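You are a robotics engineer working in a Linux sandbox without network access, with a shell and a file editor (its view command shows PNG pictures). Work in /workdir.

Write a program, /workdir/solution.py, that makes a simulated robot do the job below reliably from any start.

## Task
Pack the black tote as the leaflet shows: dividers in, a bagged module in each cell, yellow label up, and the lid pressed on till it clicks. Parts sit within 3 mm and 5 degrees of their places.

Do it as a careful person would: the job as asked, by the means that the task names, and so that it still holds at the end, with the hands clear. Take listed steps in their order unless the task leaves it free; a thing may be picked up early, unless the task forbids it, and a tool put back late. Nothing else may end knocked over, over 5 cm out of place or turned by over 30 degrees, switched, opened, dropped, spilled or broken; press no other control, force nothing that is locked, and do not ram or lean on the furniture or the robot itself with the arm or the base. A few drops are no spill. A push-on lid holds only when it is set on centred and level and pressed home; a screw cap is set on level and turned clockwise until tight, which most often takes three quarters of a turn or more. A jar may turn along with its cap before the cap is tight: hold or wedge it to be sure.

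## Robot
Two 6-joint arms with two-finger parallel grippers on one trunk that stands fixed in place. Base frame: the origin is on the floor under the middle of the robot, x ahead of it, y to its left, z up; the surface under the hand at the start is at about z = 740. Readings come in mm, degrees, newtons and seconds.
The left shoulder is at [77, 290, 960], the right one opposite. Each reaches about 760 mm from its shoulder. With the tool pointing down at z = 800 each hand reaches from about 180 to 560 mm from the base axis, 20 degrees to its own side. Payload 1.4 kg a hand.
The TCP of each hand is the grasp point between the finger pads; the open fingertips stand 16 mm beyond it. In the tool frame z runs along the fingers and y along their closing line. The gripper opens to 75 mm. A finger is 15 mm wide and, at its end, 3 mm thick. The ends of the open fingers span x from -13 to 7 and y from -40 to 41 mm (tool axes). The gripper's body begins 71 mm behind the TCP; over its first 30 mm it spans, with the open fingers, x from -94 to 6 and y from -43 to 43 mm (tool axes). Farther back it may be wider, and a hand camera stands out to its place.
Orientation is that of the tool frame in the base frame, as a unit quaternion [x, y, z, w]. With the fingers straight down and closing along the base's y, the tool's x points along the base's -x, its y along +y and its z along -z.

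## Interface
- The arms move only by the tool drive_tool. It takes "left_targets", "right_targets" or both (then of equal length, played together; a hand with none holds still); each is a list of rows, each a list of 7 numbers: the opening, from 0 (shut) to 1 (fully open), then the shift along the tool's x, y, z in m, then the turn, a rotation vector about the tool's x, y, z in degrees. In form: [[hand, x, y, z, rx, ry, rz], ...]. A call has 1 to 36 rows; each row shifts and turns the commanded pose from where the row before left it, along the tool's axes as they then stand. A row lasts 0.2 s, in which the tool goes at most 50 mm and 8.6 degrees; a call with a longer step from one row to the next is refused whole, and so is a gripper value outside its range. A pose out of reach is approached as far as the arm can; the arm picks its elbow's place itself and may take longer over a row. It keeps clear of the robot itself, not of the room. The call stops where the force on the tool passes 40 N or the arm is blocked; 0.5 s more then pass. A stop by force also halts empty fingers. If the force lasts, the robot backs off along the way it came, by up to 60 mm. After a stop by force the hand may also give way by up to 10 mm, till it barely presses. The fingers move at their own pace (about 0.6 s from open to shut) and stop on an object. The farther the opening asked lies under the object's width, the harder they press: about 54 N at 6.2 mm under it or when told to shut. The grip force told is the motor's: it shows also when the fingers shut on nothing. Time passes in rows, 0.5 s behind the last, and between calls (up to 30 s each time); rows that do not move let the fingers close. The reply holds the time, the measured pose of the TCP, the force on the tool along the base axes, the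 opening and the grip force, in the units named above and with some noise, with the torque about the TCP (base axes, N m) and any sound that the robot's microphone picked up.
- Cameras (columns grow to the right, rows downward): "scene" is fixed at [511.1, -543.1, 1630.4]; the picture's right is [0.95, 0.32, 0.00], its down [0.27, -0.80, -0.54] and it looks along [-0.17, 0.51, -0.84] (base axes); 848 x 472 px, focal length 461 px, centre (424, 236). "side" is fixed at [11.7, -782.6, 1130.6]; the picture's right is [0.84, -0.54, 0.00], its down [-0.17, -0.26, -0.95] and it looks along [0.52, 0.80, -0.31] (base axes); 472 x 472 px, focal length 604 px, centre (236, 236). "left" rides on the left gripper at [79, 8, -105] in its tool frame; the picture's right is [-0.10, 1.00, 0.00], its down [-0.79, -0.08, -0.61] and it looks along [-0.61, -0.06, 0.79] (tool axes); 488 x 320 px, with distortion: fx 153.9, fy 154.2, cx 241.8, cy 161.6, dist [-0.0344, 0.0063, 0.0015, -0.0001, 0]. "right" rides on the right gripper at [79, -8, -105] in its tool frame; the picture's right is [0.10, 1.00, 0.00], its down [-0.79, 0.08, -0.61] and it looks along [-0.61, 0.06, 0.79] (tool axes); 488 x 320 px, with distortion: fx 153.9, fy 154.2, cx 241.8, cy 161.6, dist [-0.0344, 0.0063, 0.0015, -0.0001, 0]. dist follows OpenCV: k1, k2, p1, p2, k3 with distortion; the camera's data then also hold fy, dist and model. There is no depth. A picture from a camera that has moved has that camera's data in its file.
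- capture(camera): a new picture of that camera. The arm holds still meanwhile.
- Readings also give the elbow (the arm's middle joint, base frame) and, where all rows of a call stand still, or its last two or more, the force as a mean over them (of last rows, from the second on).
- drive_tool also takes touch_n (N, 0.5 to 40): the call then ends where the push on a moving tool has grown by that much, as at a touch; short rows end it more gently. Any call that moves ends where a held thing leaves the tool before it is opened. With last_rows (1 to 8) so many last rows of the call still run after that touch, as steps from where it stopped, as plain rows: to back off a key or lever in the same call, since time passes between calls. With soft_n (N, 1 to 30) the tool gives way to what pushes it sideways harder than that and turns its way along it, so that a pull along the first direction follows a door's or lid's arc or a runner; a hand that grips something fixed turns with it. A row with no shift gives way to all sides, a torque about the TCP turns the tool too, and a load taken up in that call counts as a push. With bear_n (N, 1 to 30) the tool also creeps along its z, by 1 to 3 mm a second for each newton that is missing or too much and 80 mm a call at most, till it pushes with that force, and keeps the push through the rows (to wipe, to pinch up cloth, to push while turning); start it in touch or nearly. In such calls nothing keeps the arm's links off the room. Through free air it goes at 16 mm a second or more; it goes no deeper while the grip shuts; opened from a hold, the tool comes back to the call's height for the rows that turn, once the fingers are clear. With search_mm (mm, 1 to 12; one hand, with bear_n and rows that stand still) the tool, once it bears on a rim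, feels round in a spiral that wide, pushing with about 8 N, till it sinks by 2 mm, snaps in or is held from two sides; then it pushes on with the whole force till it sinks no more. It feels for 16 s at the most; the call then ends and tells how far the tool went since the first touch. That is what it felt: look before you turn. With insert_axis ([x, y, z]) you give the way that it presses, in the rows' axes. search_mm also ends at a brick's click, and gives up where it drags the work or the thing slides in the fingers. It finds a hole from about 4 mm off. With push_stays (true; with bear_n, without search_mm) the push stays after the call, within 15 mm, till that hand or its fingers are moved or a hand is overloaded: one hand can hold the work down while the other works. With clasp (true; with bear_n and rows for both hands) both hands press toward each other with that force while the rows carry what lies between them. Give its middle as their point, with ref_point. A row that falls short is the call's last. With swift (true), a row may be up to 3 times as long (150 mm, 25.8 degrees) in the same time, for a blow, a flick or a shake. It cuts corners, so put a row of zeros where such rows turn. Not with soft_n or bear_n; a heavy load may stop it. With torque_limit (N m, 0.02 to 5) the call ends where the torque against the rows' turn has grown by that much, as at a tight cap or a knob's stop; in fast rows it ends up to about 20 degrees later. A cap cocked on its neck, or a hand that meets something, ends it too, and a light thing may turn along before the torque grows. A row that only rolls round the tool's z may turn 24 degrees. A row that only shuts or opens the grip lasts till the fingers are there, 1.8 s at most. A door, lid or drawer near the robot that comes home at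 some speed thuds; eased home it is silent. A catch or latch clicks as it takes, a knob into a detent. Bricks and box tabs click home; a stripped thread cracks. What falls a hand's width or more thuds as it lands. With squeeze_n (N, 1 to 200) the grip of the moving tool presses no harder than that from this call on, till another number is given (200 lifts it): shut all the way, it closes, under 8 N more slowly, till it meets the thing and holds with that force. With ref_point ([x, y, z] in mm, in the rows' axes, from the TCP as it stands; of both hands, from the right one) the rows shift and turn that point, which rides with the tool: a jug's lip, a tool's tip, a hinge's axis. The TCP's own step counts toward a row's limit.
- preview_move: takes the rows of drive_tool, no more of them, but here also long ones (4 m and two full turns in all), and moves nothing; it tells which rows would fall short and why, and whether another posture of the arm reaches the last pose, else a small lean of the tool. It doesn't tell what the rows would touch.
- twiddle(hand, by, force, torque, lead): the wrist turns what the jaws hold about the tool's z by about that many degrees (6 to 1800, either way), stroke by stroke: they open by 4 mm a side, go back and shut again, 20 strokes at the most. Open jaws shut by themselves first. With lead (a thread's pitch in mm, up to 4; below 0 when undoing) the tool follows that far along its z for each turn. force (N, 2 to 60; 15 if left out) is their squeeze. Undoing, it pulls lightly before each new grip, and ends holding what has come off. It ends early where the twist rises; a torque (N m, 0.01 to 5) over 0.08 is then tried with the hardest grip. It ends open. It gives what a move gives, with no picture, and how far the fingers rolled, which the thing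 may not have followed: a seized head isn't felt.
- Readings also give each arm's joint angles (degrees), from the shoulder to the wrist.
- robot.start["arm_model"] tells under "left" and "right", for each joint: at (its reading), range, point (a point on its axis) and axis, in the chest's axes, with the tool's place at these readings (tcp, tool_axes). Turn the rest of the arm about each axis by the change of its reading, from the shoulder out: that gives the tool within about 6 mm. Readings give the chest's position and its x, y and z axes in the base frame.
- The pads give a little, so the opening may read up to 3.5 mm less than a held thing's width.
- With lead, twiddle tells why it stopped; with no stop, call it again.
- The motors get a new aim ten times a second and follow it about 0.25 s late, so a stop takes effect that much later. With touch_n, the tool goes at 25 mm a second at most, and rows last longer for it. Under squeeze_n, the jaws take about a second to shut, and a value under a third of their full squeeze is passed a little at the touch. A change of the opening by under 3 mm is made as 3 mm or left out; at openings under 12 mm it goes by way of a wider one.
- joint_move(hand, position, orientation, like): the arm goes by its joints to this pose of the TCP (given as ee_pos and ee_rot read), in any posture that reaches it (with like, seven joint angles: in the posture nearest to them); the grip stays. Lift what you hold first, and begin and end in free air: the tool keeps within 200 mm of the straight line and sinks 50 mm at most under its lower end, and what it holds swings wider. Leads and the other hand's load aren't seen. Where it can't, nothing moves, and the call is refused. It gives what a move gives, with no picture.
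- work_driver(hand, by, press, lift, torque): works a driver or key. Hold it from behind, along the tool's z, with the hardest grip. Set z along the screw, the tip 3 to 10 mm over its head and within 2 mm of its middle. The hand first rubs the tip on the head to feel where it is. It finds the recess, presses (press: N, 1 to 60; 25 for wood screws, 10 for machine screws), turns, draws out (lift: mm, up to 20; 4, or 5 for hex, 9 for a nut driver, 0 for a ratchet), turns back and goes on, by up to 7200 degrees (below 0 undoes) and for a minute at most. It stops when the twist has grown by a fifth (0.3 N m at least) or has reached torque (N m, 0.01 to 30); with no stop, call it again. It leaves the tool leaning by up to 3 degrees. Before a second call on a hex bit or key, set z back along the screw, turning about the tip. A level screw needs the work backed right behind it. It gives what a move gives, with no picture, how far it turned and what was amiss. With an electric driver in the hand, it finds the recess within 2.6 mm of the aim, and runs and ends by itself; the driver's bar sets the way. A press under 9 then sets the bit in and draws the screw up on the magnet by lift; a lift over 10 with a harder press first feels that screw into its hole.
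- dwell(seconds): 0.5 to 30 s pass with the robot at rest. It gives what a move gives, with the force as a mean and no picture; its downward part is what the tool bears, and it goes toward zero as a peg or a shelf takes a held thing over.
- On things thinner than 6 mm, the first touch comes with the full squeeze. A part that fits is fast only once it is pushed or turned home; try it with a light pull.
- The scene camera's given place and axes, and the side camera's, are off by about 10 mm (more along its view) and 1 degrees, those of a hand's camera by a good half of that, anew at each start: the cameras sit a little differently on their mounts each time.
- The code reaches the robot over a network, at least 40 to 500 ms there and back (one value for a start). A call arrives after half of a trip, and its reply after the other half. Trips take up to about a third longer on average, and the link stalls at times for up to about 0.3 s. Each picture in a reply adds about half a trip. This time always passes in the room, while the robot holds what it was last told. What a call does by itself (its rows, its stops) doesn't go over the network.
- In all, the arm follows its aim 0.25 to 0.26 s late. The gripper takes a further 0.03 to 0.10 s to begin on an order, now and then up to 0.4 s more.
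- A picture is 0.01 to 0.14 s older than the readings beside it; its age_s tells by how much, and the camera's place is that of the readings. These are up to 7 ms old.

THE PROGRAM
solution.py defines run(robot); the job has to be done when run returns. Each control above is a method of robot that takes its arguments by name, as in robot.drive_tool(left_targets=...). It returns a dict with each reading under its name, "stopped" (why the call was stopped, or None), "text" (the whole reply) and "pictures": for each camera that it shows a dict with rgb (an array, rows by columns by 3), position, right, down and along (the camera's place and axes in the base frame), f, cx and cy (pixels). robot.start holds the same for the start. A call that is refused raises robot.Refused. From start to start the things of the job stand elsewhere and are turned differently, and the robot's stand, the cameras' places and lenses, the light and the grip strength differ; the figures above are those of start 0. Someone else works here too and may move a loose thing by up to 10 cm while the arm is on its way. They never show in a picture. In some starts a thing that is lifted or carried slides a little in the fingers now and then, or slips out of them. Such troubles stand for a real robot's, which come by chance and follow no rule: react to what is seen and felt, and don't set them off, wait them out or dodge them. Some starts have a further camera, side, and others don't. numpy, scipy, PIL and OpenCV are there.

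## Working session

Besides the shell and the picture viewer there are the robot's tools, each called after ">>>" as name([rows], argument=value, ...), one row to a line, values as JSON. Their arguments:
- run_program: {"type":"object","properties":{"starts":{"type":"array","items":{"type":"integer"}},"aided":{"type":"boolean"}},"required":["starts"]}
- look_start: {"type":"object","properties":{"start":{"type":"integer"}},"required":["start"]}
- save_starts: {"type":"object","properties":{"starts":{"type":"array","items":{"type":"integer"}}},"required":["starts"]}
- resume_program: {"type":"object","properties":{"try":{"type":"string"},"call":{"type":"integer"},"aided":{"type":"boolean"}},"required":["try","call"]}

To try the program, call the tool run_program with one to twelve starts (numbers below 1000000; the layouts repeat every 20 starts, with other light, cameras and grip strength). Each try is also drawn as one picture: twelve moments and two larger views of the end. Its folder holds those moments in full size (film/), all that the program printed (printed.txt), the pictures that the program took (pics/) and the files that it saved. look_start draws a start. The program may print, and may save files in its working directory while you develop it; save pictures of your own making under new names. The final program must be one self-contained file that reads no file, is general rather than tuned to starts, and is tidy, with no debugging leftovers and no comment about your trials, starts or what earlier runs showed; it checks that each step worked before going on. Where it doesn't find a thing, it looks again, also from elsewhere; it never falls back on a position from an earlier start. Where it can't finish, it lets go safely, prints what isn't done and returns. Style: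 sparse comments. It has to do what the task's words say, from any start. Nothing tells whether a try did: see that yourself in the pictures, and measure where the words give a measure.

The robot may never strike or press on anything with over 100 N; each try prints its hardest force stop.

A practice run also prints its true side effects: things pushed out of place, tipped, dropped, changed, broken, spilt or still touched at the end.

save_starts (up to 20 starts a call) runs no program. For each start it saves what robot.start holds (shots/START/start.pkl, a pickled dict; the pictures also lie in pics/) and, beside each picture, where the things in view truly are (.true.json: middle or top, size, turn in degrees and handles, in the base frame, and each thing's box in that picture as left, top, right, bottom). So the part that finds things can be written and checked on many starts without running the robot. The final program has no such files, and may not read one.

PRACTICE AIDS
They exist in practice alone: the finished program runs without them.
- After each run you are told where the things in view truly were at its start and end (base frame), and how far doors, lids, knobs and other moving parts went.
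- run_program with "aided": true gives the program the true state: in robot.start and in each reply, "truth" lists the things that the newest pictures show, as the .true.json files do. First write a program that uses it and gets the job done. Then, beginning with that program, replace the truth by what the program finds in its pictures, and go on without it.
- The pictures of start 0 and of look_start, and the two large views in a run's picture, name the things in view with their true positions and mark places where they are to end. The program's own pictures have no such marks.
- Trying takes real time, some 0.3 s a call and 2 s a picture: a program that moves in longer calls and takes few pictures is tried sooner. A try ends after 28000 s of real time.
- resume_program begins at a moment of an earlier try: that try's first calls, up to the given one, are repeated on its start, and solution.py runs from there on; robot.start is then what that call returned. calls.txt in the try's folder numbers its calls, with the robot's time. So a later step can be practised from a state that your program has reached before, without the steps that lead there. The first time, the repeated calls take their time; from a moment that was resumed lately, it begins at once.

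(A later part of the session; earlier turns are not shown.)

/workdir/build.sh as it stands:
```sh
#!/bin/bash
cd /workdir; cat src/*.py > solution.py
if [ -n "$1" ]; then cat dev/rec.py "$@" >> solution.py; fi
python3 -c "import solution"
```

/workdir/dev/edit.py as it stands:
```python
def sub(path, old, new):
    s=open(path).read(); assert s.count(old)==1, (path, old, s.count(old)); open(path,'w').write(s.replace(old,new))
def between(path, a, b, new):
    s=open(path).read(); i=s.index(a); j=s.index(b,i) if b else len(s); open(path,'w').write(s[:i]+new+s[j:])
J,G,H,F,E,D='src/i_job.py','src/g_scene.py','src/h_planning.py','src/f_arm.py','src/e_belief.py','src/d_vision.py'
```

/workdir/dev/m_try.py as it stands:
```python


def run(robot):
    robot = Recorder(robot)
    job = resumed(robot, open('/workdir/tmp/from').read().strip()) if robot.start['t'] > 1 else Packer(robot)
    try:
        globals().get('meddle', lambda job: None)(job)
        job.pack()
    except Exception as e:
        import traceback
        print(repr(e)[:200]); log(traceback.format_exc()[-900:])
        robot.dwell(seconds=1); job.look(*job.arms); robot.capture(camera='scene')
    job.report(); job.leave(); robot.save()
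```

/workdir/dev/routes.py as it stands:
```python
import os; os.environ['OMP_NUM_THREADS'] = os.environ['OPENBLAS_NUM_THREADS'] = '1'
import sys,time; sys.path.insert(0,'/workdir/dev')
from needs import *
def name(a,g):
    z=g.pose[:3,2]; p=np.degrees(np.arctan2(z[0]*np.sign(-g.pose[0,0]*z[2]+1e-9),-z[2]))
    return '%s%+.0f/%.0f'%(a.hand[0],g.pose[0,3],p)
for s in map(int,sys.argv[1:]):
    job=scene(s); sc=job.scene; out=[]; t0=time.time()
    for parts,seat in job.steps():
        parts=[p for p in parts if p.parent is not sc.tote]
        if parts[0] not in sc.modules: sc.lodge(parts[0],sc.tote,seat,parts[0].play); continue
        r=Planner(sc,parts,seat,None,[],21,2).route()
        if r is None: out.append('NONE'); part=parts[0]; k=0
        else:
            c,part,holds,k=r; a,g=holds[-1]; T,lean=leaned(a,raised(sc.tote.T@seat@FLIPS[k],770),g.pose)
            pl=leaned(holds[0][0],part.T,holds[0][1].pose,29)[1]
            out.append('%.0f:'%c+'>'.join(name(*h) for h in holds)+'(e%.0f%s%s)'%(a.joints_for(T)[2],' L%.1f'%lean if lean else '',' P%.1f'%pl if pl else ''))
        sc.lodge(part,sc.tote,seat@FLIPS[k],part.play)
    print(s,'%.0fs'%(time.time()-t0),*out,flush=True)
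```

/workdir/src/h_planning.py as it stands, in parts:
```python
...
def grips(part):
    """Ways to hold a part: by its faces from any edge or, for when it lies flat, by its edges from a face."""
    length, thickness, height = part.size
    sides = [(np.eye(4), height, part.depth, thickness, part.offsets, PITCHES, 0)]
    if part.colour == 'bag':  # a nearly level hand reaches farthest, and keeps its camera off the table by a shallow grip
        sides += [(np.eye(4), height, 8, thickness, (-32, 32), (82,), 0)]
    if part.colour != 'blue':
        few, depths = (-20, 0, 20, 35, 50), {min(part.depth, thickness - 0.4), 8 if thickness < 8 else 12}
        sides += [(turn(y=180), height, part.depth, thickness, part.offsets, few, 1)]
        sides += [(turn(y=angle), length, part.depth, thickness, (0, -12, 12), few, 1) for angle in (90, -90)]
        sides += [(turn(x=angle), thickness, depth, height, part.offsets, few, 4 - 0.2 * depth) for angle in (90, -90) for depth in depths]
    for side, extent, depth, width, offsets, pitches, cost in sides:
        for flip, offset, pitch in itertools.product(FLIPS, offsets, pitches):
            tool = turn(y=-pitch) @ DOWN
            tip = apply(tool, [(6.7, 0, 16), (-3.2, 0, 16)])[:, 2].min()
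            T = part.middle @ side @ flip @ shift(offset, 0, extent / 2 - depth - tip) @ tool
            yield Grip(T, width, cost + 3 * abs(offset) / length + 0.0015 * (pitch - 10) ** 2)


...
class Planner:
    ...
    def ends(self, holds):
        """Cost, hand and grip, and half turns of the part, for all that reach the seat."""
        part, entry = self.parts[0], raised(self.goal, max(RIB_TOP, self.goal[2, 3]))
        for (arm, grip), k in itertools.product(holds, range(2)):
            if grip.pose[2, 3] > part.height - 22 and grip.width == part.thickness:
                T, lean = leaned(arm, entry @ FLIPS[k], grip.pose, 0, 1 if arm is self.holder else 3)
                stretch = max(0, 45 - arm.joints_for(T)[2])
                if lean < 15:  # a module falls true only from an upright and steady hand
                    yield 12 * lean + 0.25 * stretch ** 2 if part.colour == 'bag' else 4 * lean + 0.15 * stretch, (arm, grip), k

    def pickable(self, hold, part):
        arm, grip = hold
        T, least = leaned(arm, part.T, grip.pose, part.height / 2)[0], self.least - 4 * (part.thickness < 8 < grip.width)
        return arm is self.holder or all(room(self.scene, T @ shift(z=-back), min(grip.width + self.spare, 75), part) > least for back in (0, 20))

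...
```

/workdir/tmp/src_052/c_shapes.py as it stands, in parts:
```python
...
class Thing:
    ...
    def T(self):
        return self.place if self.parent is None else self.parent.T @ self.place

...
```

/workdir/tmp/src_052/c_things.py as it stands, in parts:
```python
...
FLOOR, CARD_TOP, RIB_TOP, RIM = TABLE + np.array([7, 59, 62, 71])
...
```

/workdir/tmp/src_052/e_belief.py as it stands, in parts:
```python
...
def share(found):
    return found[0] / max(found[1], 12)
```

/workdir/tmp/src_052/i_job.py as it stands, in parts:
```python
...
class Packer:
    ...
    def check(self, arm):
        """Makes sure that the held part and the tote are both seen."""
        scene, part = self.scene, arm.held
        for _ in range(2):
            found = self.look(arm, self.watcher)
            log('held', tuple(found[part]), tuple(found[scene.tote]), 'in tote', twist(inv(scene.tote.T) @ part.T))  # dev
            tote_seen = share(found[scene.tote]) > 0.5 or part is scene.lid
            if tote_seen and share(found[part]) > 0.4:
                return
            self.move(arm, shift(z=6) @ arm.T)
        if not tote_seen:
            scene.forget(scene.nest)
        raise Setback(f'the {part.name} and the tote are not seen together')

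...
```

View /workdir/tmp/a.png

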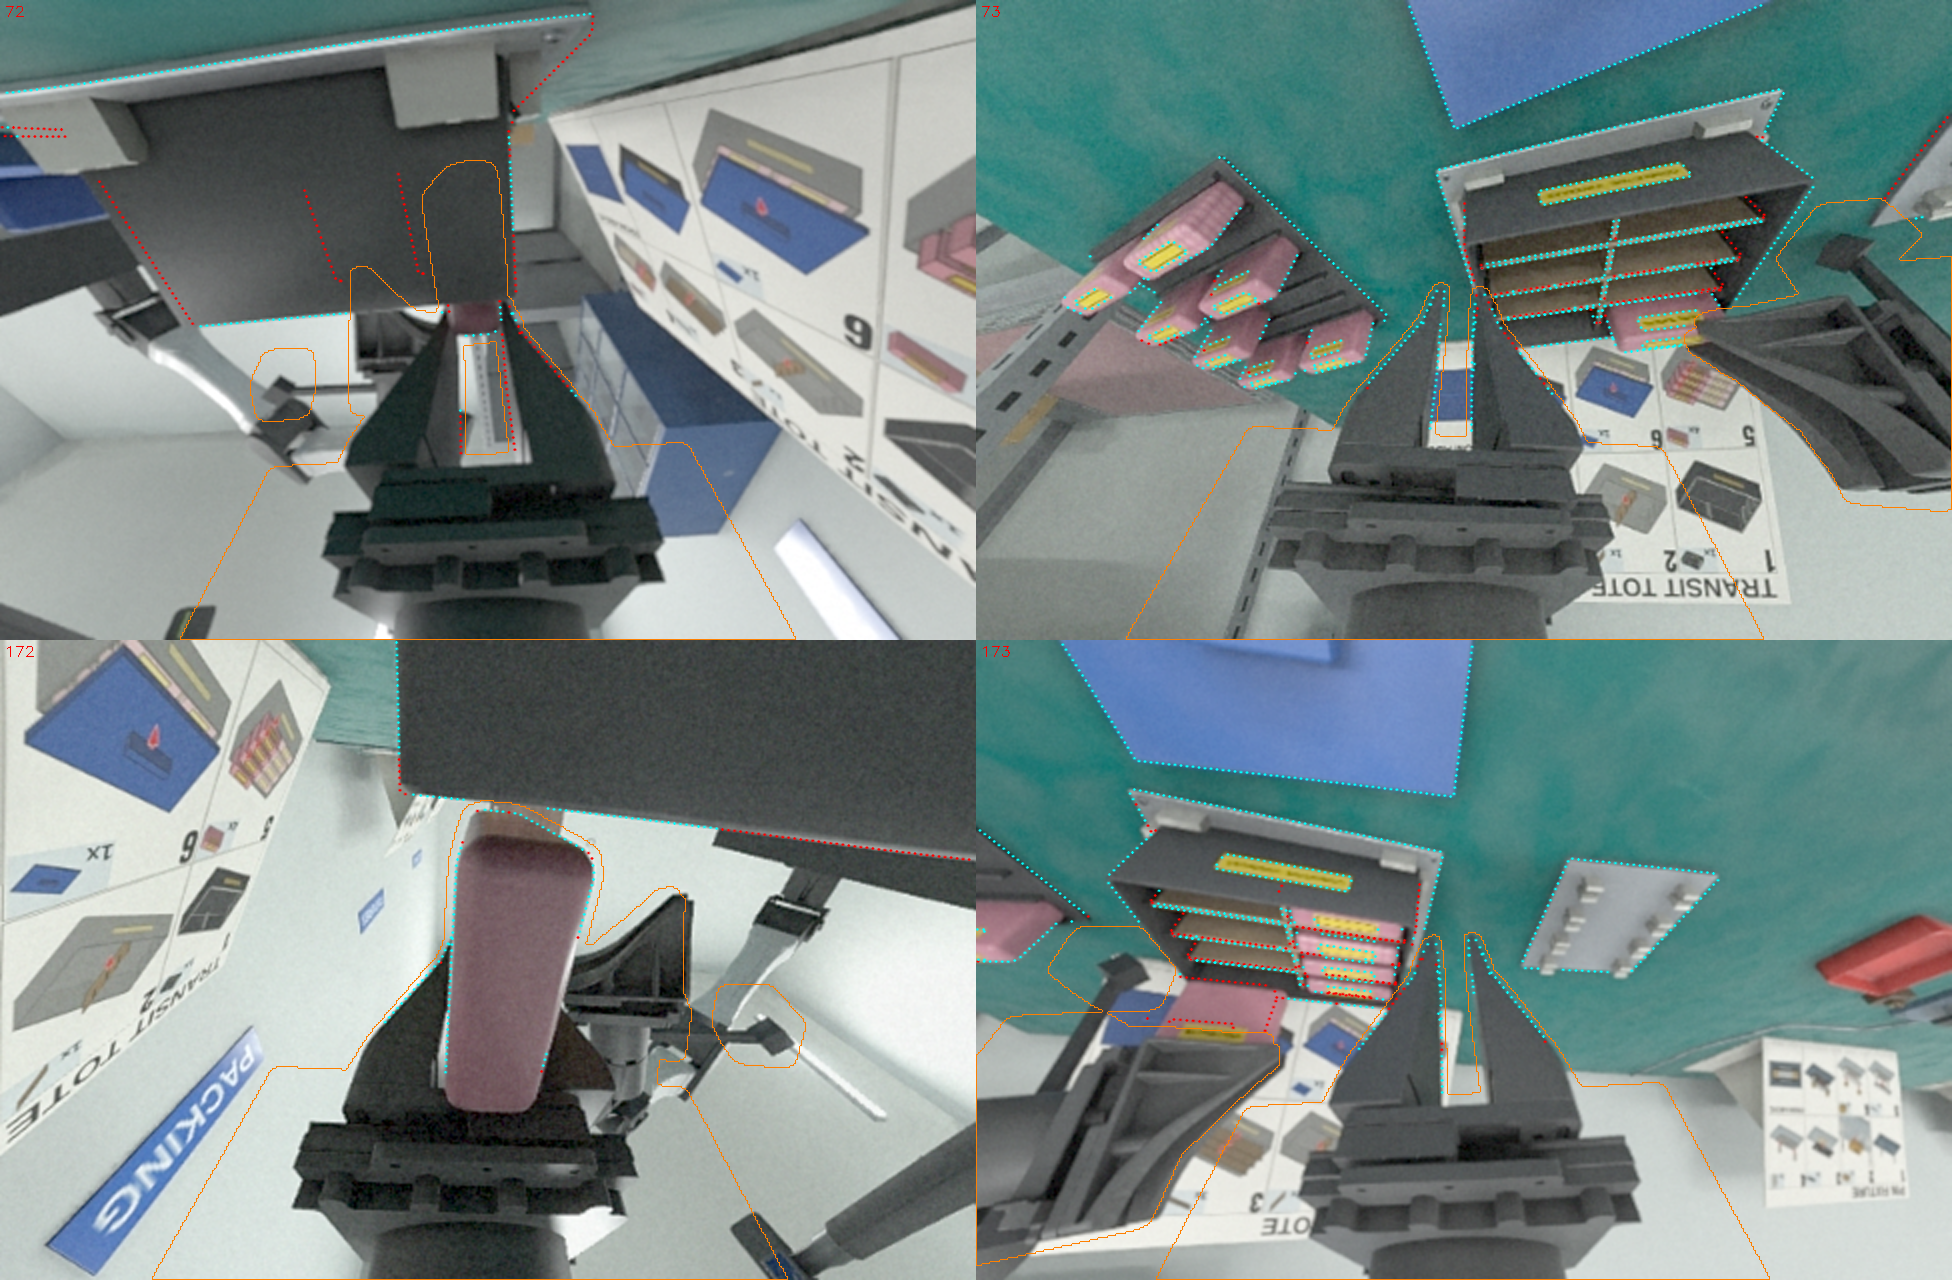

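```bash
cd /workdir && PYTHONPATH=dev python3 - <<'E'
from edit import *
sub(H,"thickness, (-32, 32), (82,), 0)]","thickness, (-32,), (82,), 0)]")
sub(H,"  # a nearly level hand reaches farthest, and keeps its camera off the table by a shallow grip","  # a nearly level hand reaches farthest; it holds the near corner, to keep its camera off the tote")
sub(H,"""                if lean < 15:  # a module falls true only from an upright and steady hand
                    yield 12 * lean + 0.15 * stretch ** 2 if""","""                if lean < 15:  # a module falls true only from an upright and steady hand
                    yield 12 * lean + 0.15 * stretch ** 2 if""") if 0 else None
between(H,"                if lean < 15:  # a module","    def pickable(","""                if lean < 15:  # a module falls true only from a steady hand, which a stretched arm has not
                    yield 4 * lean + stretch * (0.25 * stretch if part.colour == 'bag' else 0.15), (arm, grip), k

""")
E
sed -n '/def ends/,/def pickable/p' src/h_planning.py; (python3 dev/routes.py 17 8 > tmp/r_a.txt &  python3 dev/routes.py 9 14 6 > tmp/r_b.txt; wait); cat tmp/r_a.txt tmp/r_b.txt
```

```text
    def ends(self, holds):
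        """Cost, hand and grip, and half turns of the part, for all that reach the seat."""
        part, entry = self.parts[0], raised(self.goal, max(RIB_TOP, self.goal[2, 3]))
        for (arm, grip), k in itertools.product(holds, range(2)):
            if grip.pose[2, 3] > part.height - 22 and grip.width == part.thickness:
                T, lean = leaned(arm, entry @ FLIPS[k], grip.pose, 0, 1 if arm is self.holder else 3)
                stretch = max(0, 45 - arm.joints_for(T)[2])
                if lean < 15:  # a module falls true only from a steady hand, which a stretched arm has not
                    yield 4 * lean + stretch * (0.25 * stretch if part.colour == 'bag' else 0.15), (arm, grip), k

    def pickable(self, hold, part):
17 42s 27:r-13/-28>l+32/-82(e43) 26:r-25/-35>l+25/-74(e53) 6:r-13/-50(e49) 4:r+0/20(e55) 65:r+13/-58(e33 L7.0) 28:r+25/-66(e42 P7.0) 4:r+0/-43(e50) 13:r+0/-58(e74 P6.8)
8 7s 4:l+0/-58(e51) 5:l-25/-58(e69) 2:r+13/-43(e51) 1:r+0/-35(e50) 7:r-13/-58(e49) 3:r+0/30(e55) 4:r+0/-35(e59 P2.8) 6:r+0/-28(e65 P1.8)
9 24s 24:r+25/-50>l-25/-58(e51) 5:r+25/-58(e57) 2:r+13/-43(e51) 1:r+0/-35(e50) 6:r-13/-66(e56) 2:r+13/-43(e53) 2:r+13/10(e55) 2:r+0/-20(e55)
14 10s 14:r-25/-50(e45) 1:r+0/-35(e52) 0:r+0/-20(e55) 0:r+0/-10(e60) 8:r+25/-58(e48) 0:r+0/-20(e52) 0:r+0/-10(e63) 0:r+0/-10(e76)
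6 10s 11:l+13/-66(e58 P4.5) 10:r+25/-50(e45) 2:r+13/-43(e51) 4:r+0/-35(e50) 11:r-25/40(e44) 5:r-25/20(e50) 6:r+0/-35(e59 P3.8) 9:r+0/-20(e55 P5.5)
```

```bash
cd /workdir && PYTHONPATH=dev python3 - <<'E'
from edit import *
sub(J,"""            if tote_seen and share(found[part]) > 0.4:
""","""            hidden = found[part][1] < 12 and part.T[2, 3] < CARD_TOP
            if tote_seen and (hidden or share(found[part]) > 0.4):
""")
sub(J,'"""Makes sure that the held part and the tote are both seen."""','"""Makes sure that the tote is seen, and the held part too unless the tote and the hand hide it."""')
E
./build.sh dev/m_try.py; df -h /workdir | tail -1; free -g | head -2
```

```text
/dev/vda        252G  6.7G   75G   9% /
               total        used        free      shared  buff/cache   available
Mem:               3           0           3           0           0           3
```

>>> run_program(starts=[477,497,517,537,557,469,489,509,446,466,448,454], aided=true)

```text
start 477: the program ran to its end; ended at 2675 s after 1409 calls; force stops 0; side effects: none; picture: runs/062_start477/film.png
truly, at the start (base frame, mm): short divider middle [488.0, 210.0, 772.0], turned -82.0 degrees; long divider middle [527.0, 216.0, 772.0], turned -82.0 degrees; long divider middle [562.0, 221.0, 772.0], turned -82.0 degrees; long divider middle [598.0, 227.0, 772.0], turned -82.0 degrees; bagged module middle [482.0, -366.0, 774.0], turned -79.0 degrees; bagged module middle [535.0, -356.0, 774.0], turned -79.0 degrees; bagged module middle [588.0, -346.0, 774.0], turned -79.0 degrees; bagged module middle [641.0, -336.0, 774.0], turned -79.0 degrees; bagged module middle [501.0, -468.0, 774.0], turned -79.0 degrees; bagged module middle [554.0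, -458.0, 774.0], turned -79.0 degrees; bagged module middle [608.0, -448.0, 774.0], turned -79.0 degrees; bagged module middle [661.0, -438.0, 774.0], turned -79.0 degrees; blue lid middle [396.0, -69.0, 758.0], turned -83.0 degrees; scrap tray middle [495.0, 600.0, 754.0], turned -93.0 degrees; bag holder middle [571.0, -402.0, 747.0], turned -79.0 degrees; divider holder middle [543.0, 219.0, 751.0], turned -82.0 degrees
truly, at the end (base frame, mm): short divider middle [580.0, -69.0, 773.0], turned -1.0 degrees; long divider middle [581.0, -70.0, 773.0], turned -91.0 degrees; long divider middle [611.0, -69.0, 773.0], turned -91.0 degrees; long divider middle [549.0, -68.0, 773.0], turned -91.0 degrees; bagged module middle [482.0, -366.0, 774.0], turned -79.0 degrees; bagged module middle [535.0, -356.0, 774.0], turned -79.0 degrees; bagged module middle [350.0, 77.0, 750.0], turned 177.0 degrees; bagged module middle [641.0, -336.0, 774.0], turned -79.0 degrees; bagged module middle [501.0, -468.0, 774.0], turned -79.0 degrees; bagged module middle [554.0, -458.0, 774.0], turned -79.0 degrees; bagged module middle [608.0, -448.0, 774.0], turned -79.0 degrees; bagged module middle [661.0, -438.0, 774.0], turned -79.0 degrees; blue lid middle [396.0, -69.0, 758.0], turned -83.0 degrees; scrap tray middle [495.0, 600.0, 754.0], turned -93.0 degrees; bag holder middle [571.0, -402.0, 747.0], turned -79.0 degrees; divider holder middle [543.0, 219.0, 751.0], turned -82.0 degrees
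the module does not get into a hand that can place it; trying again
the module does not get into a hand that can place it; trying again
the module does not get into a hand that can place it; trying again
the module does not get into a hand that can place it; trying again
the module does not get into a hand that can place it; trying again
the module does not get into a hand that can place it; trying again
the module does not get into a hand that can place it; trying again
the module does not get into a hand that can place it; trying again
the module does not get into a hand that can place it; trying again
the module does not get into a hand that can place it; trying again
the module does not get into a hand that can place it; trying again
Trouble(Setback('the module does not get into a hand that can place it'))
Not in place: 8 x module, 1 x lid
Packed, but measured to be over 3 mm or 5 degrees off: 1 x long divider

start 497: the program ran to its end; ended at 1271 s after 801 calls; force stops 0; side effects: none; picture: runs/062_start497/film.png
truly, at the start (base frame, mm): short divider middle [488.0, 210.0, 772.0], turned -82.0 degrees; long divider middle [527.0, 216.0, 772.0], turned -82.0 degrees; long divider middle [562.0, 221.0, 772.0], turned -82.0 degrees; long divider middle [598.0, 227.0, 772.0], turned -82.0 degrees; bagged module middle [482.0, -366.0, 774.0], turned -79.0 degrees; bagged module middle [535.0, -356.0, 774.0], turned -79.0 degrees; bagged module middle [588.0, -346.0, 774.0], turned -79.0 degrees; bagged module middle [641.0, -336.0, 774.0], turned -79.0 degrees; bagged module middle [501.0, -468.0, 774.0], turned -79.0 degrees; bagged module middle [554.0, -458.0, 774.0], turned -79.0 degrees; bagged module middle [608.0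, -448.0, 774.0], turned -79.0 degrees; bagged module middle [661.0, -438.0, 774.0], turned -79.0 degrees; blue lid middle [396.0, -69.0, 758.0], turned -83.0 degrees; scrap tray middle [495.0, 600.0, 754.0], turned -93.0 degrees; divider holder middle [543.0, 219.0, 751.0], turned -82.0 degrees; bag holder middle [571.0, -402.0, 747.0], turned -79.0 degrees
truly, at the end (base frame, mm): short divider middle [580.0, -69.0, 773.0], turned 0.0 degrees; long divider middle [581.0, -70.0, 773.0], turned -90.0 degrees; long divider middle [612.0, -70.0, 773.0], turned -90.0 degrees; long divider middle [549.0, -69.0, 773.0], turned -90.0 degrees; bagged module middle [563.0, -25.0, 776.0], turned -90.0 degrees; bagged module middle [596.0, -25.0, 776.0], turned 91.0 degrees; bagged module middle [630.0, -23.0, 776.0], turned 90.0 degrees; bagged module middle [597.0, -114.0, 776.0], turned 90.0 degrees; bagged module middle [564.0, -114.0, 776.0], turned 90.0 degrees; bagged module middle [626.0, -115.0, 776.0], turned 91.0 degrees; bagged module middle [533.0, -25.0, 776.0], turned 90.0 degrees; bagged module middle [534.0, -115.0, 776.0], turned 90.0 degrees; blue lid middle [580.0, -70.0, 821.0], turned -90.0 degrees; scrap tray middle [495.0, 600.0, 754.0], turned -93.0 degrees; bag holder middle [569.0, -402.0, 747.0], turned -80.0 degrees; divider holder middle [543.0, 219.0, 751.0], turned -82.0 degrees
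Packed, but measured to be over 3 mm or 5 degrees off: 1 x module

start 517: the program ran to its end; ended at 1456 s after 874 calls; force stops 0; side effects: none; picture: runs/062_start517/film.png
truly, at the start (base frame, mm): short divider middle [488.0, 210.0, 772.0], turned -82.0 degrees; long divider middle [527.0, 216.0, 772.0], turned -82.0 degrees; long divider middle [562.0, 221.0, 772.0], turned -82.0 degrees; long divider middle [598.0, 227.0, 772.0], turned -82.0 degrees; bagged module middle [482.0, -366.0, 774.0], turned -79.0 degrees; bagged module middle [535.0, -356.0, 774.0], turned -79.0 degrees; bagged module middle [588.0, -346.0, 774.0], turned -79.0 degrees; bagged module middle [641.0, -336.0, 774.0], turned -79.0 degrees; bagged module middle [501.0, -468.0, 774.0], turned -79.0 degrees; bagged module middle [554.0, -458.0, 774.0], turned -79.0 degrees; bagged module middle [608.0, -448.0, 774.0], turned -79.0 degrees; bagged module middle [661.0, -438.0, 774.0], turned -79.0 degrees; blue lid middle [396.0, -69.0, 758.0], turned -83.0 degrees; scrap tray middle [495.0, 600.0, 754.0], turned -93.0 degrees; bag holder middle [571.0, -402.0, 747.0], turned -79.0 degrees; divider holder middle [543.0, 219.0, 751.0], turned -82.0 degrees
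truly, at the end (base frame, mm): short divider middle [581.0, -69.0, 773.0], turned 0.0 degrees; long divider middle [581.0, -69.0, 773.0], turned -90.0 degrees; long divider middle [612.0, -69.0, 773.0], turned -90.0 degrees; long divider middle [550.0, -68.0, 773.0], turned -90.0 degrees; bagged module middle [567.0, -25.0, 776.0], turned -90.0 degrees; bagged module middle [597.0, -24.0, 776.0], turned 92.0 degrees; bagged module middle [628.0, -23.0, 776.0], turned 90.0 degrees; bagged module middle [597.0, -113.0, 776.0], turned 90.0 degrees; bagged module middle [565.0, -114.0, 776.0], turned 90.0 degrees; bagged module middle [627.0, -114.0, 776.0], turned 90.0 degrees; bagged module middle [534.0, -25.0, 776.0], turned 90.0 degrees; bagged module middle [535.0, -114.0, 776.0], turned 90.0 degrees; blue lid middle [581.0, -69.0, 821.0], turned -90.0 degrees; scrap tray middle [495.0, 600.0, 754.0], turned -93.0 degrees; bag holder middle [571.0, -402.0, 747.0], turned -79.0 degrees; divider holder middle [543.0, 219.0, 751.0], turned -82.0 degrees
The tote is packed and its lid has clicked.

start 537: the program ran to its end; ended at 1318 s after 858 calls; force stops 0; side effects: none; picture: runs/062_start537/film.png
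truly, at the start (base frame, mm): short divider middle [488.0, 210.0, 772.0], turned -82.0 degrees; long divider middle [527.0, 216.0, 772.0], turned -82.0 degrees; long divider middle [562.0, 221.0, 772.0], turned -82.0 degrees; long divider middle [598.0, 227.0, 772.0], turned -82.0 degrees; bagged module middle [482.0, -366.0, 774.0], turned -79.0 degrees; bagged module middle [535.0, -356.0, 774.0], turned -79.0 degrees; bagged module middle [588.0, -346.0, 774.0], turned -79.0 degrees; bagged module middle [641.0, -336.0, 774.0], turned -79.0 degrees; bagged module middle [501.0, -468.0, 774.0], turned -79.0 degrees; bagged module middle [554.0, -458.0, 774.0], turned -79.0 degrees; bagged module middle [608.0, -448.0, 774.0], turned -79.0 degrees; bagged module middle [661.0, -438.0, 774.0], turned -79.0 degrees; blue lid middle [396.0, -69.0, 758.0], turned -83.0 degrees; scrap tray middle [495.0, 600.0, 754.0], turned -93.0 degrees; divider holder middle [543.0, 219.0, 751.0], turned -82.0 degrees; bag holder middle [571.0, -402.0, 747.0], turned -79.0 degrees
truly, at the end (base frame, mm): short divider middle [579.0, -70.0, 773.0], turned 0.0 degrees; long divider middle [580.0, -70.0, 773.0], turned -90.0 degrees; long divider middle [610.0, -70.0, 773.0], turned -90.0 degrees; long divider middle [549.0, -70.0, 773.0], turned -90.0 degrees; bagged module middle [564.0, -25.0, 776.0], turned -90.0 degrees; bagged module middle [595.0, -25.0, 776.0], turned 90.0 degrees; bagged module middle [624.0, -24.0, 776.0], turned 92.0 degrees; bagged module middle [596.0, -115.0, 776.0], turned 90.0 degrees; bagged module middle [563.0, -115.0, 776.0], turned 90.0 degrees; bagged module middle [625.0, -115.0, 776.0], turned 89.0 degrees; bagged module middle [533.0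, -25.0, 776.0], turned 90.0 degrees; bagged module middle [533.0, -117.0, 776.0], turned 90.0 degrees; blue lid middle [579.0, -70.0, 821.0], turned -90.0 degrees; scrap tray middle [495.0, 600.0, 754.0], turned -93.0 degrees; bag holder middle [571.0, -402.0, 747.0], turned -79.0 degrees; divider holder middle [543.0, 219.0, 751.0], turned -82.0 degrees
The tote is packed and its lid has clicked.

start 557: the program ran to its end; ended at 1531 s after 887 calls; force stops 0; side effects: none; picture: runs/062_start557/film.png
truly, at the start (base frame, mm): short divider middle [488.0, 210.0, 772.0], turned -82.0 degrees; long divider middle [527.0, 216.0, 772.0], turned -82.0 degrees; long divider middle [562.0, 221.0, 772.0], turned -82.0 degrees; long divider middle [598.0, 227.0, 772.0], turned -82.0 degrees; bagged module middle [482.0, -366.0, 774.0], turned -79.0 degrees; bagged module middle [535.0, -356.0, 774.0], turned -79.0 degrees; bagged module middle [588.0, -346.0, 774.0], turned -79.0 degrees; bagged module middle [641.0, -336.0, 774.0], turned -79.0 degrees; bagged module middle [501.0, -468.0, 774.0], turned -79.0 degrees; bagged module middle [554.0, -458.0, 774.0], turned -79.0 degrees; bagged module middle [608.0, -448.0, 774.0], turned -79.0 degrees; bagged module middle [661.0, -438.0, 774.0], turned -79.0 degrees; blue lid middle [396.0, -69.0, 758.0], turned -83.0 degrees; scrap tray middle [495.0, 600.0, 754.0], turned -93.0 degrees; divider holder middle [543.0, 219.0, 751.0], turned -82.0 degrees; bag holder middle [571.0, -402.0, 747.0], turned -79.0 degrees
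truly, at the end (base frame, mm): short divider middle [580.0, -70.0, 773.0], turned 0.0 degrees; long divider middle [580.0, -70.0, 773.0], turned -90.0 degrees; long divider middle [611.0, -70.0, 773.0], turned -90.0 degrees; long divider middle [548.0, -69.0, 773.0], turned -90.0 degrees; bagged module middle [564.0, -27.0, 776.0], turned -90.0 degrees; bagged module middle [597.0, -26.0, 776.0], turned 91.0 degrees; bagged module middle [627.0, -25.0, 776.0], turned 91.0 degrees; bagged module middle [595.0, -114.0, 776.0], turned 90.0 degrees; bagged module middle [564.0, -114.0, 776.0], turned 90.0 degrees; bagged module middle [533.0, -26.0, 776.0], turned 90.0 degrees; bagged module middle [625.0, -115.0, 776.0], turned 90.0 degrees; bagged module middle [533.0, -116.0, 776.0], turned 90.0 degrees; blue lid middle [580.0, -70.0, 821.0], turned -90.0 degrees; scrap tray middle [495.0, 600.0, 754.0], turned -93.0 degrees; bag holder middle [571.0, -402.0, 747.0], turned -79.0 degrees; divider holder middle [543.0, 219.0, 751.0], turned -82.0 degrees
the module slipped out; trying again
The tote is packed and its lid has clicked.

start 469: the program ran to its end; ended at 1119 s after 756 calls; force stops 0; side effects: none; picture: runs/062_start469/film.png
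truly, at the start (base frame, mm): short divider middle [357.0, 298.0, 772.0], turned -109.0 degrees; long divider middle [394.0, 285.0, 772.0], turned -109.0 degrees; long divider middle [428.0, 273.0, 772.0], turned -109.0 degrees; long divider middle [462.0, 262.0, 772.0], turned -109.0 degrees; bagged module middle [444.0, -199.0, 774.0], turned -119.0 degrees; bagged module middle [491.0, -226.0, 774.0], turned -119.0 degrees; bagged module middle [538.0, -252.0, 774.0], turned -119.0 degrees; bagged module middle [586.0, -278.0, 774.0], turned -119.0 degrees; bagged module middle [393.0, -290.0, 774.0], turned -119.0 degrees; bagged module middle [440.0, -316.0, 774.0], turned -119.0 degrees; bagged module middle [487.0, -343.0, 774.0], turned -119.0 degrees; bagged module middle [535.0, -369.0, 774.0], turned -119.0 degrees; blue lid middle [356.0, 31.0, 758.0], turned -89.0 degrees; divider holder middle [410.0, 280.0, 751.0], turned -109.0 degrees; scrap tray middle [445.0, 700.0, 754.0], turned -93.0 degrees; bag holder middle [489.0, -284.0, 747.0], turned -119.0 degrees
truly, at the end (base frame, mm): short divider middle [530.0, 30.0, 773.0], turned 179.0 degrees; long divider middle [499.0, 30.0, 773.0], turned -91.0 degrees; long divider middle [531.0, 30.0, 773.0], turned -91.0 degrees; long divider middle [562.0, 29.0, 773.0], turned -91.0 degrees; bagged module middle [576.0, 75.0, 776.0], turned -91.0 degrees; bagged module middle [514.0, 73.0, 776.0], turned -90.0 degrees; bagged module middle [545.0, -15.0, 776.0], turned -91.0 degrees; bagged module middle [483.0, 75.0, 776.0], turned -89.0 degrees; bagged module middle [546.0, 74.0, 776.0], turned -90.0 degrees; bagged module middle [576.0, -17.0, 776.0], turned -90.0 degrees; bagged module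 middle [515.0, -15.0, 776.0], turned -91.0 degrees; bagged module middle [483.0, -15.0, 776.0], turned 90.0 degrees; blue lid middle [530.0, 30.0, 821.0], turned -91.0 degrees; divider holder middle [410.0, 280.0, 751.0], turned -109.0 degrees; bag holder middle [489.0, -284.0, 747.0], turned -119.0 degrees; scrap tray middle [445.0, 700.0, 754.0], turned -93.0 degrees
The tote is packed and its lid has clicked.

start 489: the program ran to its end; ended at 1111 s after 758 calls; force stops 0; side effects: none; picture: runs/062_start489/film.png
truly, at the start (base frame, mm): short divider middle [357.0, 298.0, 772.0], turned -109.0 degrees; long divider middle [394.0, 285.0, 772.0], turned -109.0 degrees; long divider middle [428.0, 273.0, 772.0], turned -109.0 degrees; long divider middle [462.0, 262.0, 772.0], turned -109.0 degrees; bagged module middle [444.0, -199.0, 774.0], turned -119.0 degrees; bagged module middle [491.0, -226.0, 774.0], turned -119.0 degrees; bagged module middle [538.0, -252.0, 774.0], turned -119.0 degrees; bagged module middle [586.0, -278.0, 774.0], turned -119.0 degrees; bagged module middle [393.0, -290.0, 774.0], turned -119.0 degrees; bagged module middle [440.0, -316.0, 774.0], turned -119.0 degrees; bagged module middle [487.0, -343.0, 774.0], turned -119.0 degrees; bagged module middle [535.0, -369.0, 774.0], turned -119.0 degrees; blue lid middle [356.0, 31.0, 758.0], turned -89.0 degrees; divider holder middle [410.0, 280.0, 751.0], turned -109.0 degrees; black tote middle [530.0, 30.0, 777.0], turned -90.0 degrees; bag holder middle [489.0, -284.0, 747.0], turned -119.0 degrees
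truly, at the end (base frame, mm): short divider middle [530.0, 30.0, 773.0], turned 179.0 degrees; long divider middle [499.0, 30.0, 773.0], turned -91.0 degrees; long divider middle [531.0, 30.0, 773.0], turned -91.0 degrees; long divider middle [562.0, 29.0, 773.0], turned -91.0 degrees; bagged module middle [576.0, 75.0, 776.0], turned -90.0 degrees; bagged module middle [515.0, 74.0, 776.0], turned -90.0 degrees; bagged module middle [546.0, -15.0, 776.0], turned -90.0 degrees; bagged module middle [487.0, 76.0, 776.0], turned -91.0 degrees; bagged module middle [546.0, 75.0, 776.0], turned -90.0 degrees; bagged module middle [577.0, -17.0, 776.0], turned -91.0 degrees; bagged module middle [514.0, -15.0, 776.0], turned -91.0 degrees; bagged module middle [483.0, -15.0, 776.0], turned 89.0 degrees; blue lid middle [530.0, 30.0, 821.0], turned -90.0 degrees; divider holder middle [410.0, 280.0, 751.0], turned -109.0 degrees; bag holder middle [489.0, -284.0, 747.0], turned -119.0 degrees
the module does not go in; trying again
The tote is packed and its lid has clicked.

start 509: the program ran to its end; ended at 1113 s after 702 calls; force stops 0; side effects: none; picture: runs/062_start509/film.png
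truly, at the start (base frame, mm): short divider middle [357.0, 298.0, 772.0], turned -109.0 degrees; long divider middle [394.0, 285.0, 772.0], turned -109.0 degrees; long divider middle [428.0, 273.0, 772.0], turned -109.0 degrees; long divider middle [462.0, 262.0, 772.0], turned -109.0 degrees; bagged module middle [444.0, -199.0, 774.0], turned -119.0 degrees; bagged module middle [491.0, -226.0, 774.0], turned -119.0 degrees; bagged module middle [538.0, -252.0, 774.0], turned -119.0 degrees; bagged module middle [586.0, -278.0, 774.0], turned -119.0 degrees; bagged module middle [393.0, -290.0, 774.0], turned -119.0 degrees; bagged module middle [440.0, -316.0, 774.0], turned -119.0 degrees; bagged module middle [487.0, -343.0, 774.0], turned -119.0 degrees; bagged module middle [535.0, -369.0, 774.0], turned -119.0 degrees; blue lid middle [356.0, 31.0, 758.0], turned -89.0 degrees; divider holder middle [410.0, 280.0, 751.0], turned -109.0 degrees; black tote middle [530.0, 30.0, 777.0], turned -90.0 degrees; bag holder middle [489.0, -284.0, 747.0], turned -119.0 degrees
truly, at the end (base frame, mm): short divider middle [530.0, 30.0, 773.0], turned 180.0 degrees; long divider middle [499.0, 30.0, 773.0], turned -91.0 degrees; long divider middle [530.0, 30.0, 773.0], turned -90.0 degrees; long divider middle [561.0, 30.0, 773.0], turned -91.0 degrees; bagged module middle [578.0, 74.0, 776.0], turned -90.0 degrees; bagged module middle [515.0, 75.0, 776.0], turned -90.0 degrees; bagged module middle [484.0, 76.0, 776.0], turned -91.0 degrees; bagged module middle [544.0, -13.0, 776.0], turned -90.0 degrees; bagged module middle [549.0, 74.0, 776.0], turned -90.0 degrees; bagged module middle [573.0, -15.0, 776.0], turned -91.0 degrees; bagged module middle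 [513.0, -15.0, 776.0], turned -91.0 degrees; bagged module middle [483.0, -14.0, 776.0], turned -91.0 degrees; blue lid middle [530.0, 30.0, 821.0], turned -90.0 degrees; divider holder middle [410.0, 280.0, 751.0], turned -109.0 degrees; bag holder middle [489.0, -284.0, 747.0], turned -119.0 degrees
Packed, but measured to be over 3 mm or 5 degrees off: 1 x module

start 446: the program ran to its end; ended at 1093 s after 752 calls; force stops 0; side effects: none; picture: runs/062_start446/film.png
truly, at the start (base frame, mm): short divider middle [435.0, 367.0, 772.0], turned -100.0 degrees; long divider middle [473.0, 360.0, 772.0], turned -100.0 degrees; long divider middle [509.0, 354.0, 772.0], turned -100.0 degrees; long divider middle [544.0, 347.0, 772.0], turned -100.0 degrees; bagged module middle [461.0, -236.0, 774.0], turned -102.0 degrees; bagged module middle [514.0, -246.0, 774.0], turned -102.0 degrees; bagged module middle [567.0, -257.0, 774.0], turned -102.0 degrees; bagged module middle [620.0, -268.0, 774.0], turned -102.0 degrees; bagged module middle [441.0, -338.0, 774.0], turned -102.0 degrees; bagged module middle [493.0, -348.0, 774.0], turned -102.0 degrees; bagged module middle [546.0, -359.0, 774.0], turned -102.0 degrees; bagged module middle [599.0, -370.0, 774.0], turned -102.0 degrees; blue lid middle [340.0, 30.0, 758.0], turned -88.0 degrees; black tote middle [530.0, 30.0, 777.0], turned -90.0 degrees; divider holder middle [490.0, 357.0, 751.0], turned -100.0 degrees; bag holder middle [530.0, -303.0, 747.0], turned -102.0 degrees
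truly, at the end (base frame, mm): short divider middle [531.0, 31.0, 773.0], turned 0.0 degrees; long divider middle [500.0, 31.0, 773.0], turned -90.0 degrees; long divider middle [531.0, 31.0, 773.0], turned -90.0 degrees; long divider middle [562.0, 31.0, 773.0], turned 90.0 degrees; bagged module middle [578.0, 77.0, 776.0], turned -90.0 degrees; bagged module middle [546.0, 76.0, 776.0], turned -90.0 degrees; bagged module middle [515.0, 75.0, 776.0], turned -90.0 degrees; bagged module middle [514.0, -13.0, 776.0], turned -91.0 degrees; bagged module middle [484.0, 76.0, 776.0], turned 90.0 degrees; bagged module middle [577.0, -15.0, 776.0], turned 90.0 degrees; bagged module middle [546.0, -14.0, 776.0], turned 90.0 degrees; bagged module middle [483.0, -15.0, 776.0], turned 90.0 degrees; blue lid middle [531.0, 31.0, 821.0], turned -90.0 degrees; divider holder middle [490.0, 357.0, 751.0], turned -100.0 degrees; bag holder middle [530.0, -303.0, 747.0], turned -102.0 degrees; scrap tray middle [445.0, 700.0, 754.0], turned -93.0 degrees
The tote is packed and its lid has clicked.

start 466: the program ran to its end; ended at 1056 s after 737 calls; force stops 0; side effects: none; picture: runs/062_start466/film.png
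truly, at the start (base frame, mm): short divider middle [435.0, 367.0, 772.0], turned -100.0 degrees; long divider middle [473.0, 360.0, 772.0], turned -100.0 degrees; long divider middle [509.0, 354.0, 772.0], turned -100.0 degrees; long divider middle [544.0, 347.0, 772.0], turned -100.0 degrees; bagged module middle [461.0, -236.0, 774.0], turned -102.0 degrees; bagged module middle [514.0, -246.0, 774.0], turned -102.0 degrees; bagged module middle [567.0, -257.0, 774.0], turned -102.0 degrees; bagged module middle [620.0, -268.0, 774.0], turned -102.0 degrees; bagged module middle [441.0, -338.0, 774.0], turned -102.0 degrees; bagged module middle [493.0, -348.0, 774.0], turned -102.0 degrees; bagged module middle [546.0, -359.0, 774.0], turned -102.0 degrees; bagged module middle [599.0, -370.0, 774.0], turned -102.0 degrees; blue lid middle [340.0, 30.0, 758.0], turned -88.0 degrees; black tote middle [530.0, 30.0, 777.0], turned -90.0 degrees; divider holder middle [490.0, 357.0, 751.0], turned -100.0 degrees; bag holder middle [530.0, -303.0, 747.0], turned -102.0 degrees
truly, at the end (base frame, mm): short divider middle [530.0, 31.0, 773.0], turned -1.0 degrees; long divider middle [499.0, 31.0, 773.0], turned -90.0 degrees; long divider middle [530.0, 30.0, 773.0], turned -90.0 degrees; long divider middle [561.0, 30.0, 773.0], turned 90.0 degrees; bagged module middle [577.0, 76.0, 776.0], turned -90.0 degrees; bagged module middle [545.0, 73.0, 776.0], turned -89.0 degrees; bagged module middle [515.0, 75.0, 776.0], turned -90.0 degrees; bagged module middle [514.0, -14.0, 776.0], turned -90.0 degrees; bagged module middle [484.0, 76.0, 776.0], turned 89.0 degrees; bagged module middle [576.0, -15.0, 776.0], turned 89.0 degrees; bagged module middle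 [546.0, -15.0, 776.0], turned 90.0 degrees; bagged module middle [483.0, -15.0, 776.0], turned 90.0 degrees; blue lid middle [530.0, 30.0, 821.0], turned -90.0 degrees; divider holder middle [490.0, 357.0, 751.0], turned -100.0 degrees; bag holder middle [530.0, -303.0, 747.0], turned -101.0 degrees; scrap tray middle [445.0, 700.0, 754.0], turned -93.0 degrees
The tote is packed and its lid has clicked.

start 448: the program ran to its end; ended at 1069 s after 732 calls; force stops 0; side effects: none; picture: runs/062_start448/film.png
truly, at the start (base frame, mm): short divider middle [405.0, 349.0, 772.0], turned -130.0 degrees; long divider middle [435.0, 324.0, 772.0], turned -130.0 degrees; long divider middle [463.0, 301.0, 772.0], turned -130.0 degrees; long divider middle [491.0, 278.0, 772.0], turned -130.0 degrees; bagged module middle [418.0, -207.0, 774.0], turned -80.0 degrees; bagged module middle [471.0, -198.0, 774.0], turned -80.0 degrees; bagged module middle [525.0, -189.0, 774.0], turned -80.0 degrees; bagged module middle [578.0, -179.0, 774.0], turned -80.0 degrees; bagged module middle [436.0, -310.0, 774.0], turned -80.0 degrees; bagged module middle [489.0, -300.0, 774.0], turned -80.0 degrees; bagged module middle [542.0, -291.0, 774.0], turned -80.0 degrees; bagged module middle [596.0, -282.0, 774.0], turned -80.0 degrees; blue lid middle [344.0, 38.0, 758.0], turned -89.0 degrees; divider holder middle [448.0, 313.0, 751.0], turned -130.0 degrees; black tote middle [530.0, 30.0, 777.0], turned -90.0 degrees; bag holder middle [507.0, -245.0, 747.0], turned -80.0 degrees
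truly, at the end (base frame, mm): short divider middle [530.0, 31.0, 773.0], turned 180.0 degrees; long divider middle [499.0, 31.0, 773.0], turned -90.0 degrees; long divider middle [530.0, 31.0, 773.0], turned -90.0 degrees; long divider middle [561.0, 31.0, 773.0], turned 90.0 degrees; bagged module middle [576.0, 76.0, 776.0], turned -91.0 degrees; bagged module middle [484.0, 76.0, 776.0], turned -91.0 degrees; bagged module middle [546.0, 75.0, 776.0], turned -90.0 degrees; bagged module middle [514.0, -14.0, 776.0], turned -91.0 degrees; bagged module middle [547.0, -15.0, 776.0], turned -90.0 degrees; bagged module middle [575.0, -15.0, 776.0], turned -90.0 degrees; bagged module middle [515.0, 74.0, 776.0], turned -91.0 degrees; bagged module middle [482.0, -14.0, 776.0], turned 89.0 degrees; blue lid middle [530.0, 30.0, 821.0], turned -90.0 degrees; divider holder middle [448.0, 313.0, 751.0], turned -130.0 degrees; bag holder middle [507.0, -245.0, 747.0], turned -80.0 degrees
The tote is packed and its lid has clicked.

start 454: the program ran to its end; ended at 1105 s after 738 calls; force stops 0; side effects: none; picture: runs/062_start454/film.png
truly, at the start (base frame, mm): short divider middle [432.0, 97.0, 772.0], turned -80.0 degrees; long divider middle [470.0, 104.0, 772.0], turned -80.0 degrees; long divider middle [506.0, 110.0, 772.0], turned -80.0 degrees; long divider middle [541.0, 116.0, 772.0], turned -80.0 degrees; bagged module middle [332.0, -310.0, 774.0], turned -88.0 degrees; bagged module middle [386.0, -308.0, 774.0], turned -88.0 degrees; bagged module middle [440.0, -306.0, 774.0], turned -88.0 degrees; bagged module middle [494.0, -303.0, 774.0], turned -88.0 degrees; bagged module middle [336.0, -414.0, 774.0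], turned -88.0 degrees; bagged module middle [390.0, -412.0, 774.0], turned -88.0 degrees; bagged module middle [444.0, -409.0, 774.0], turned -88.0 degrees; bagged module middle [498.0, -407.0, 774.0], turned -88.0 degrees; blue lid middle [357.0, -89.0, 758.0], turned -90.0 degrees; bag holder middle [415.0, -359.0, 747.0], turned -88.0 degrees; scrap tray middle [445.0, 550.0, 754.0], turned -93.0 degrees; black tote middle [530.0, -120.0, 777.0], turned -90.0 degrees
truly, at the end (base frame, mm): short divider middle [529.0, -120.0, 773.0], turned 180.0 degrees; long divider middle [560.0, -121.0, 773.0], turned -90.0 degrees; long divider middle [529.0, -120.0, 773.0], turned -90.0 degrees; long divider middle [498.0, -120.0, 773.0], turned -90.0 degrees; bagged module middle [483.0, -76.0, 776.0], turned -90.0 degrees; bagged module middle [513.0, -76.0, 776.0], turned -89.0 degrees; bagged module middle [544.0, -76.0, 776.0], turned -90.0 degrees; bagged module middle [576.0, -75.0, 776.0], turned -90.0 degrees; bagged module middle [482.0, -166.0, 776.0], turned -90.0 degrees; bagged module middle [514.0, -165.0, 776.0], turned -90.0 degrees; bagged module middle [544.0, -165.0, 776.0], turned -90.0 degrees; bagged module middle [576.0, -166.0, 776.0], turned 91.0 degrees; blue lid middle [529.0, -121.0, 821.0], turned -90.0 degrees; bag holder middle [415.0, -359.0, 747.0], turned -88.0 degrees; scrap tray middle [445.0, 550.0, 754.0], turned -93.0 degrees
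The tote is packed and its lid has clicked.
```

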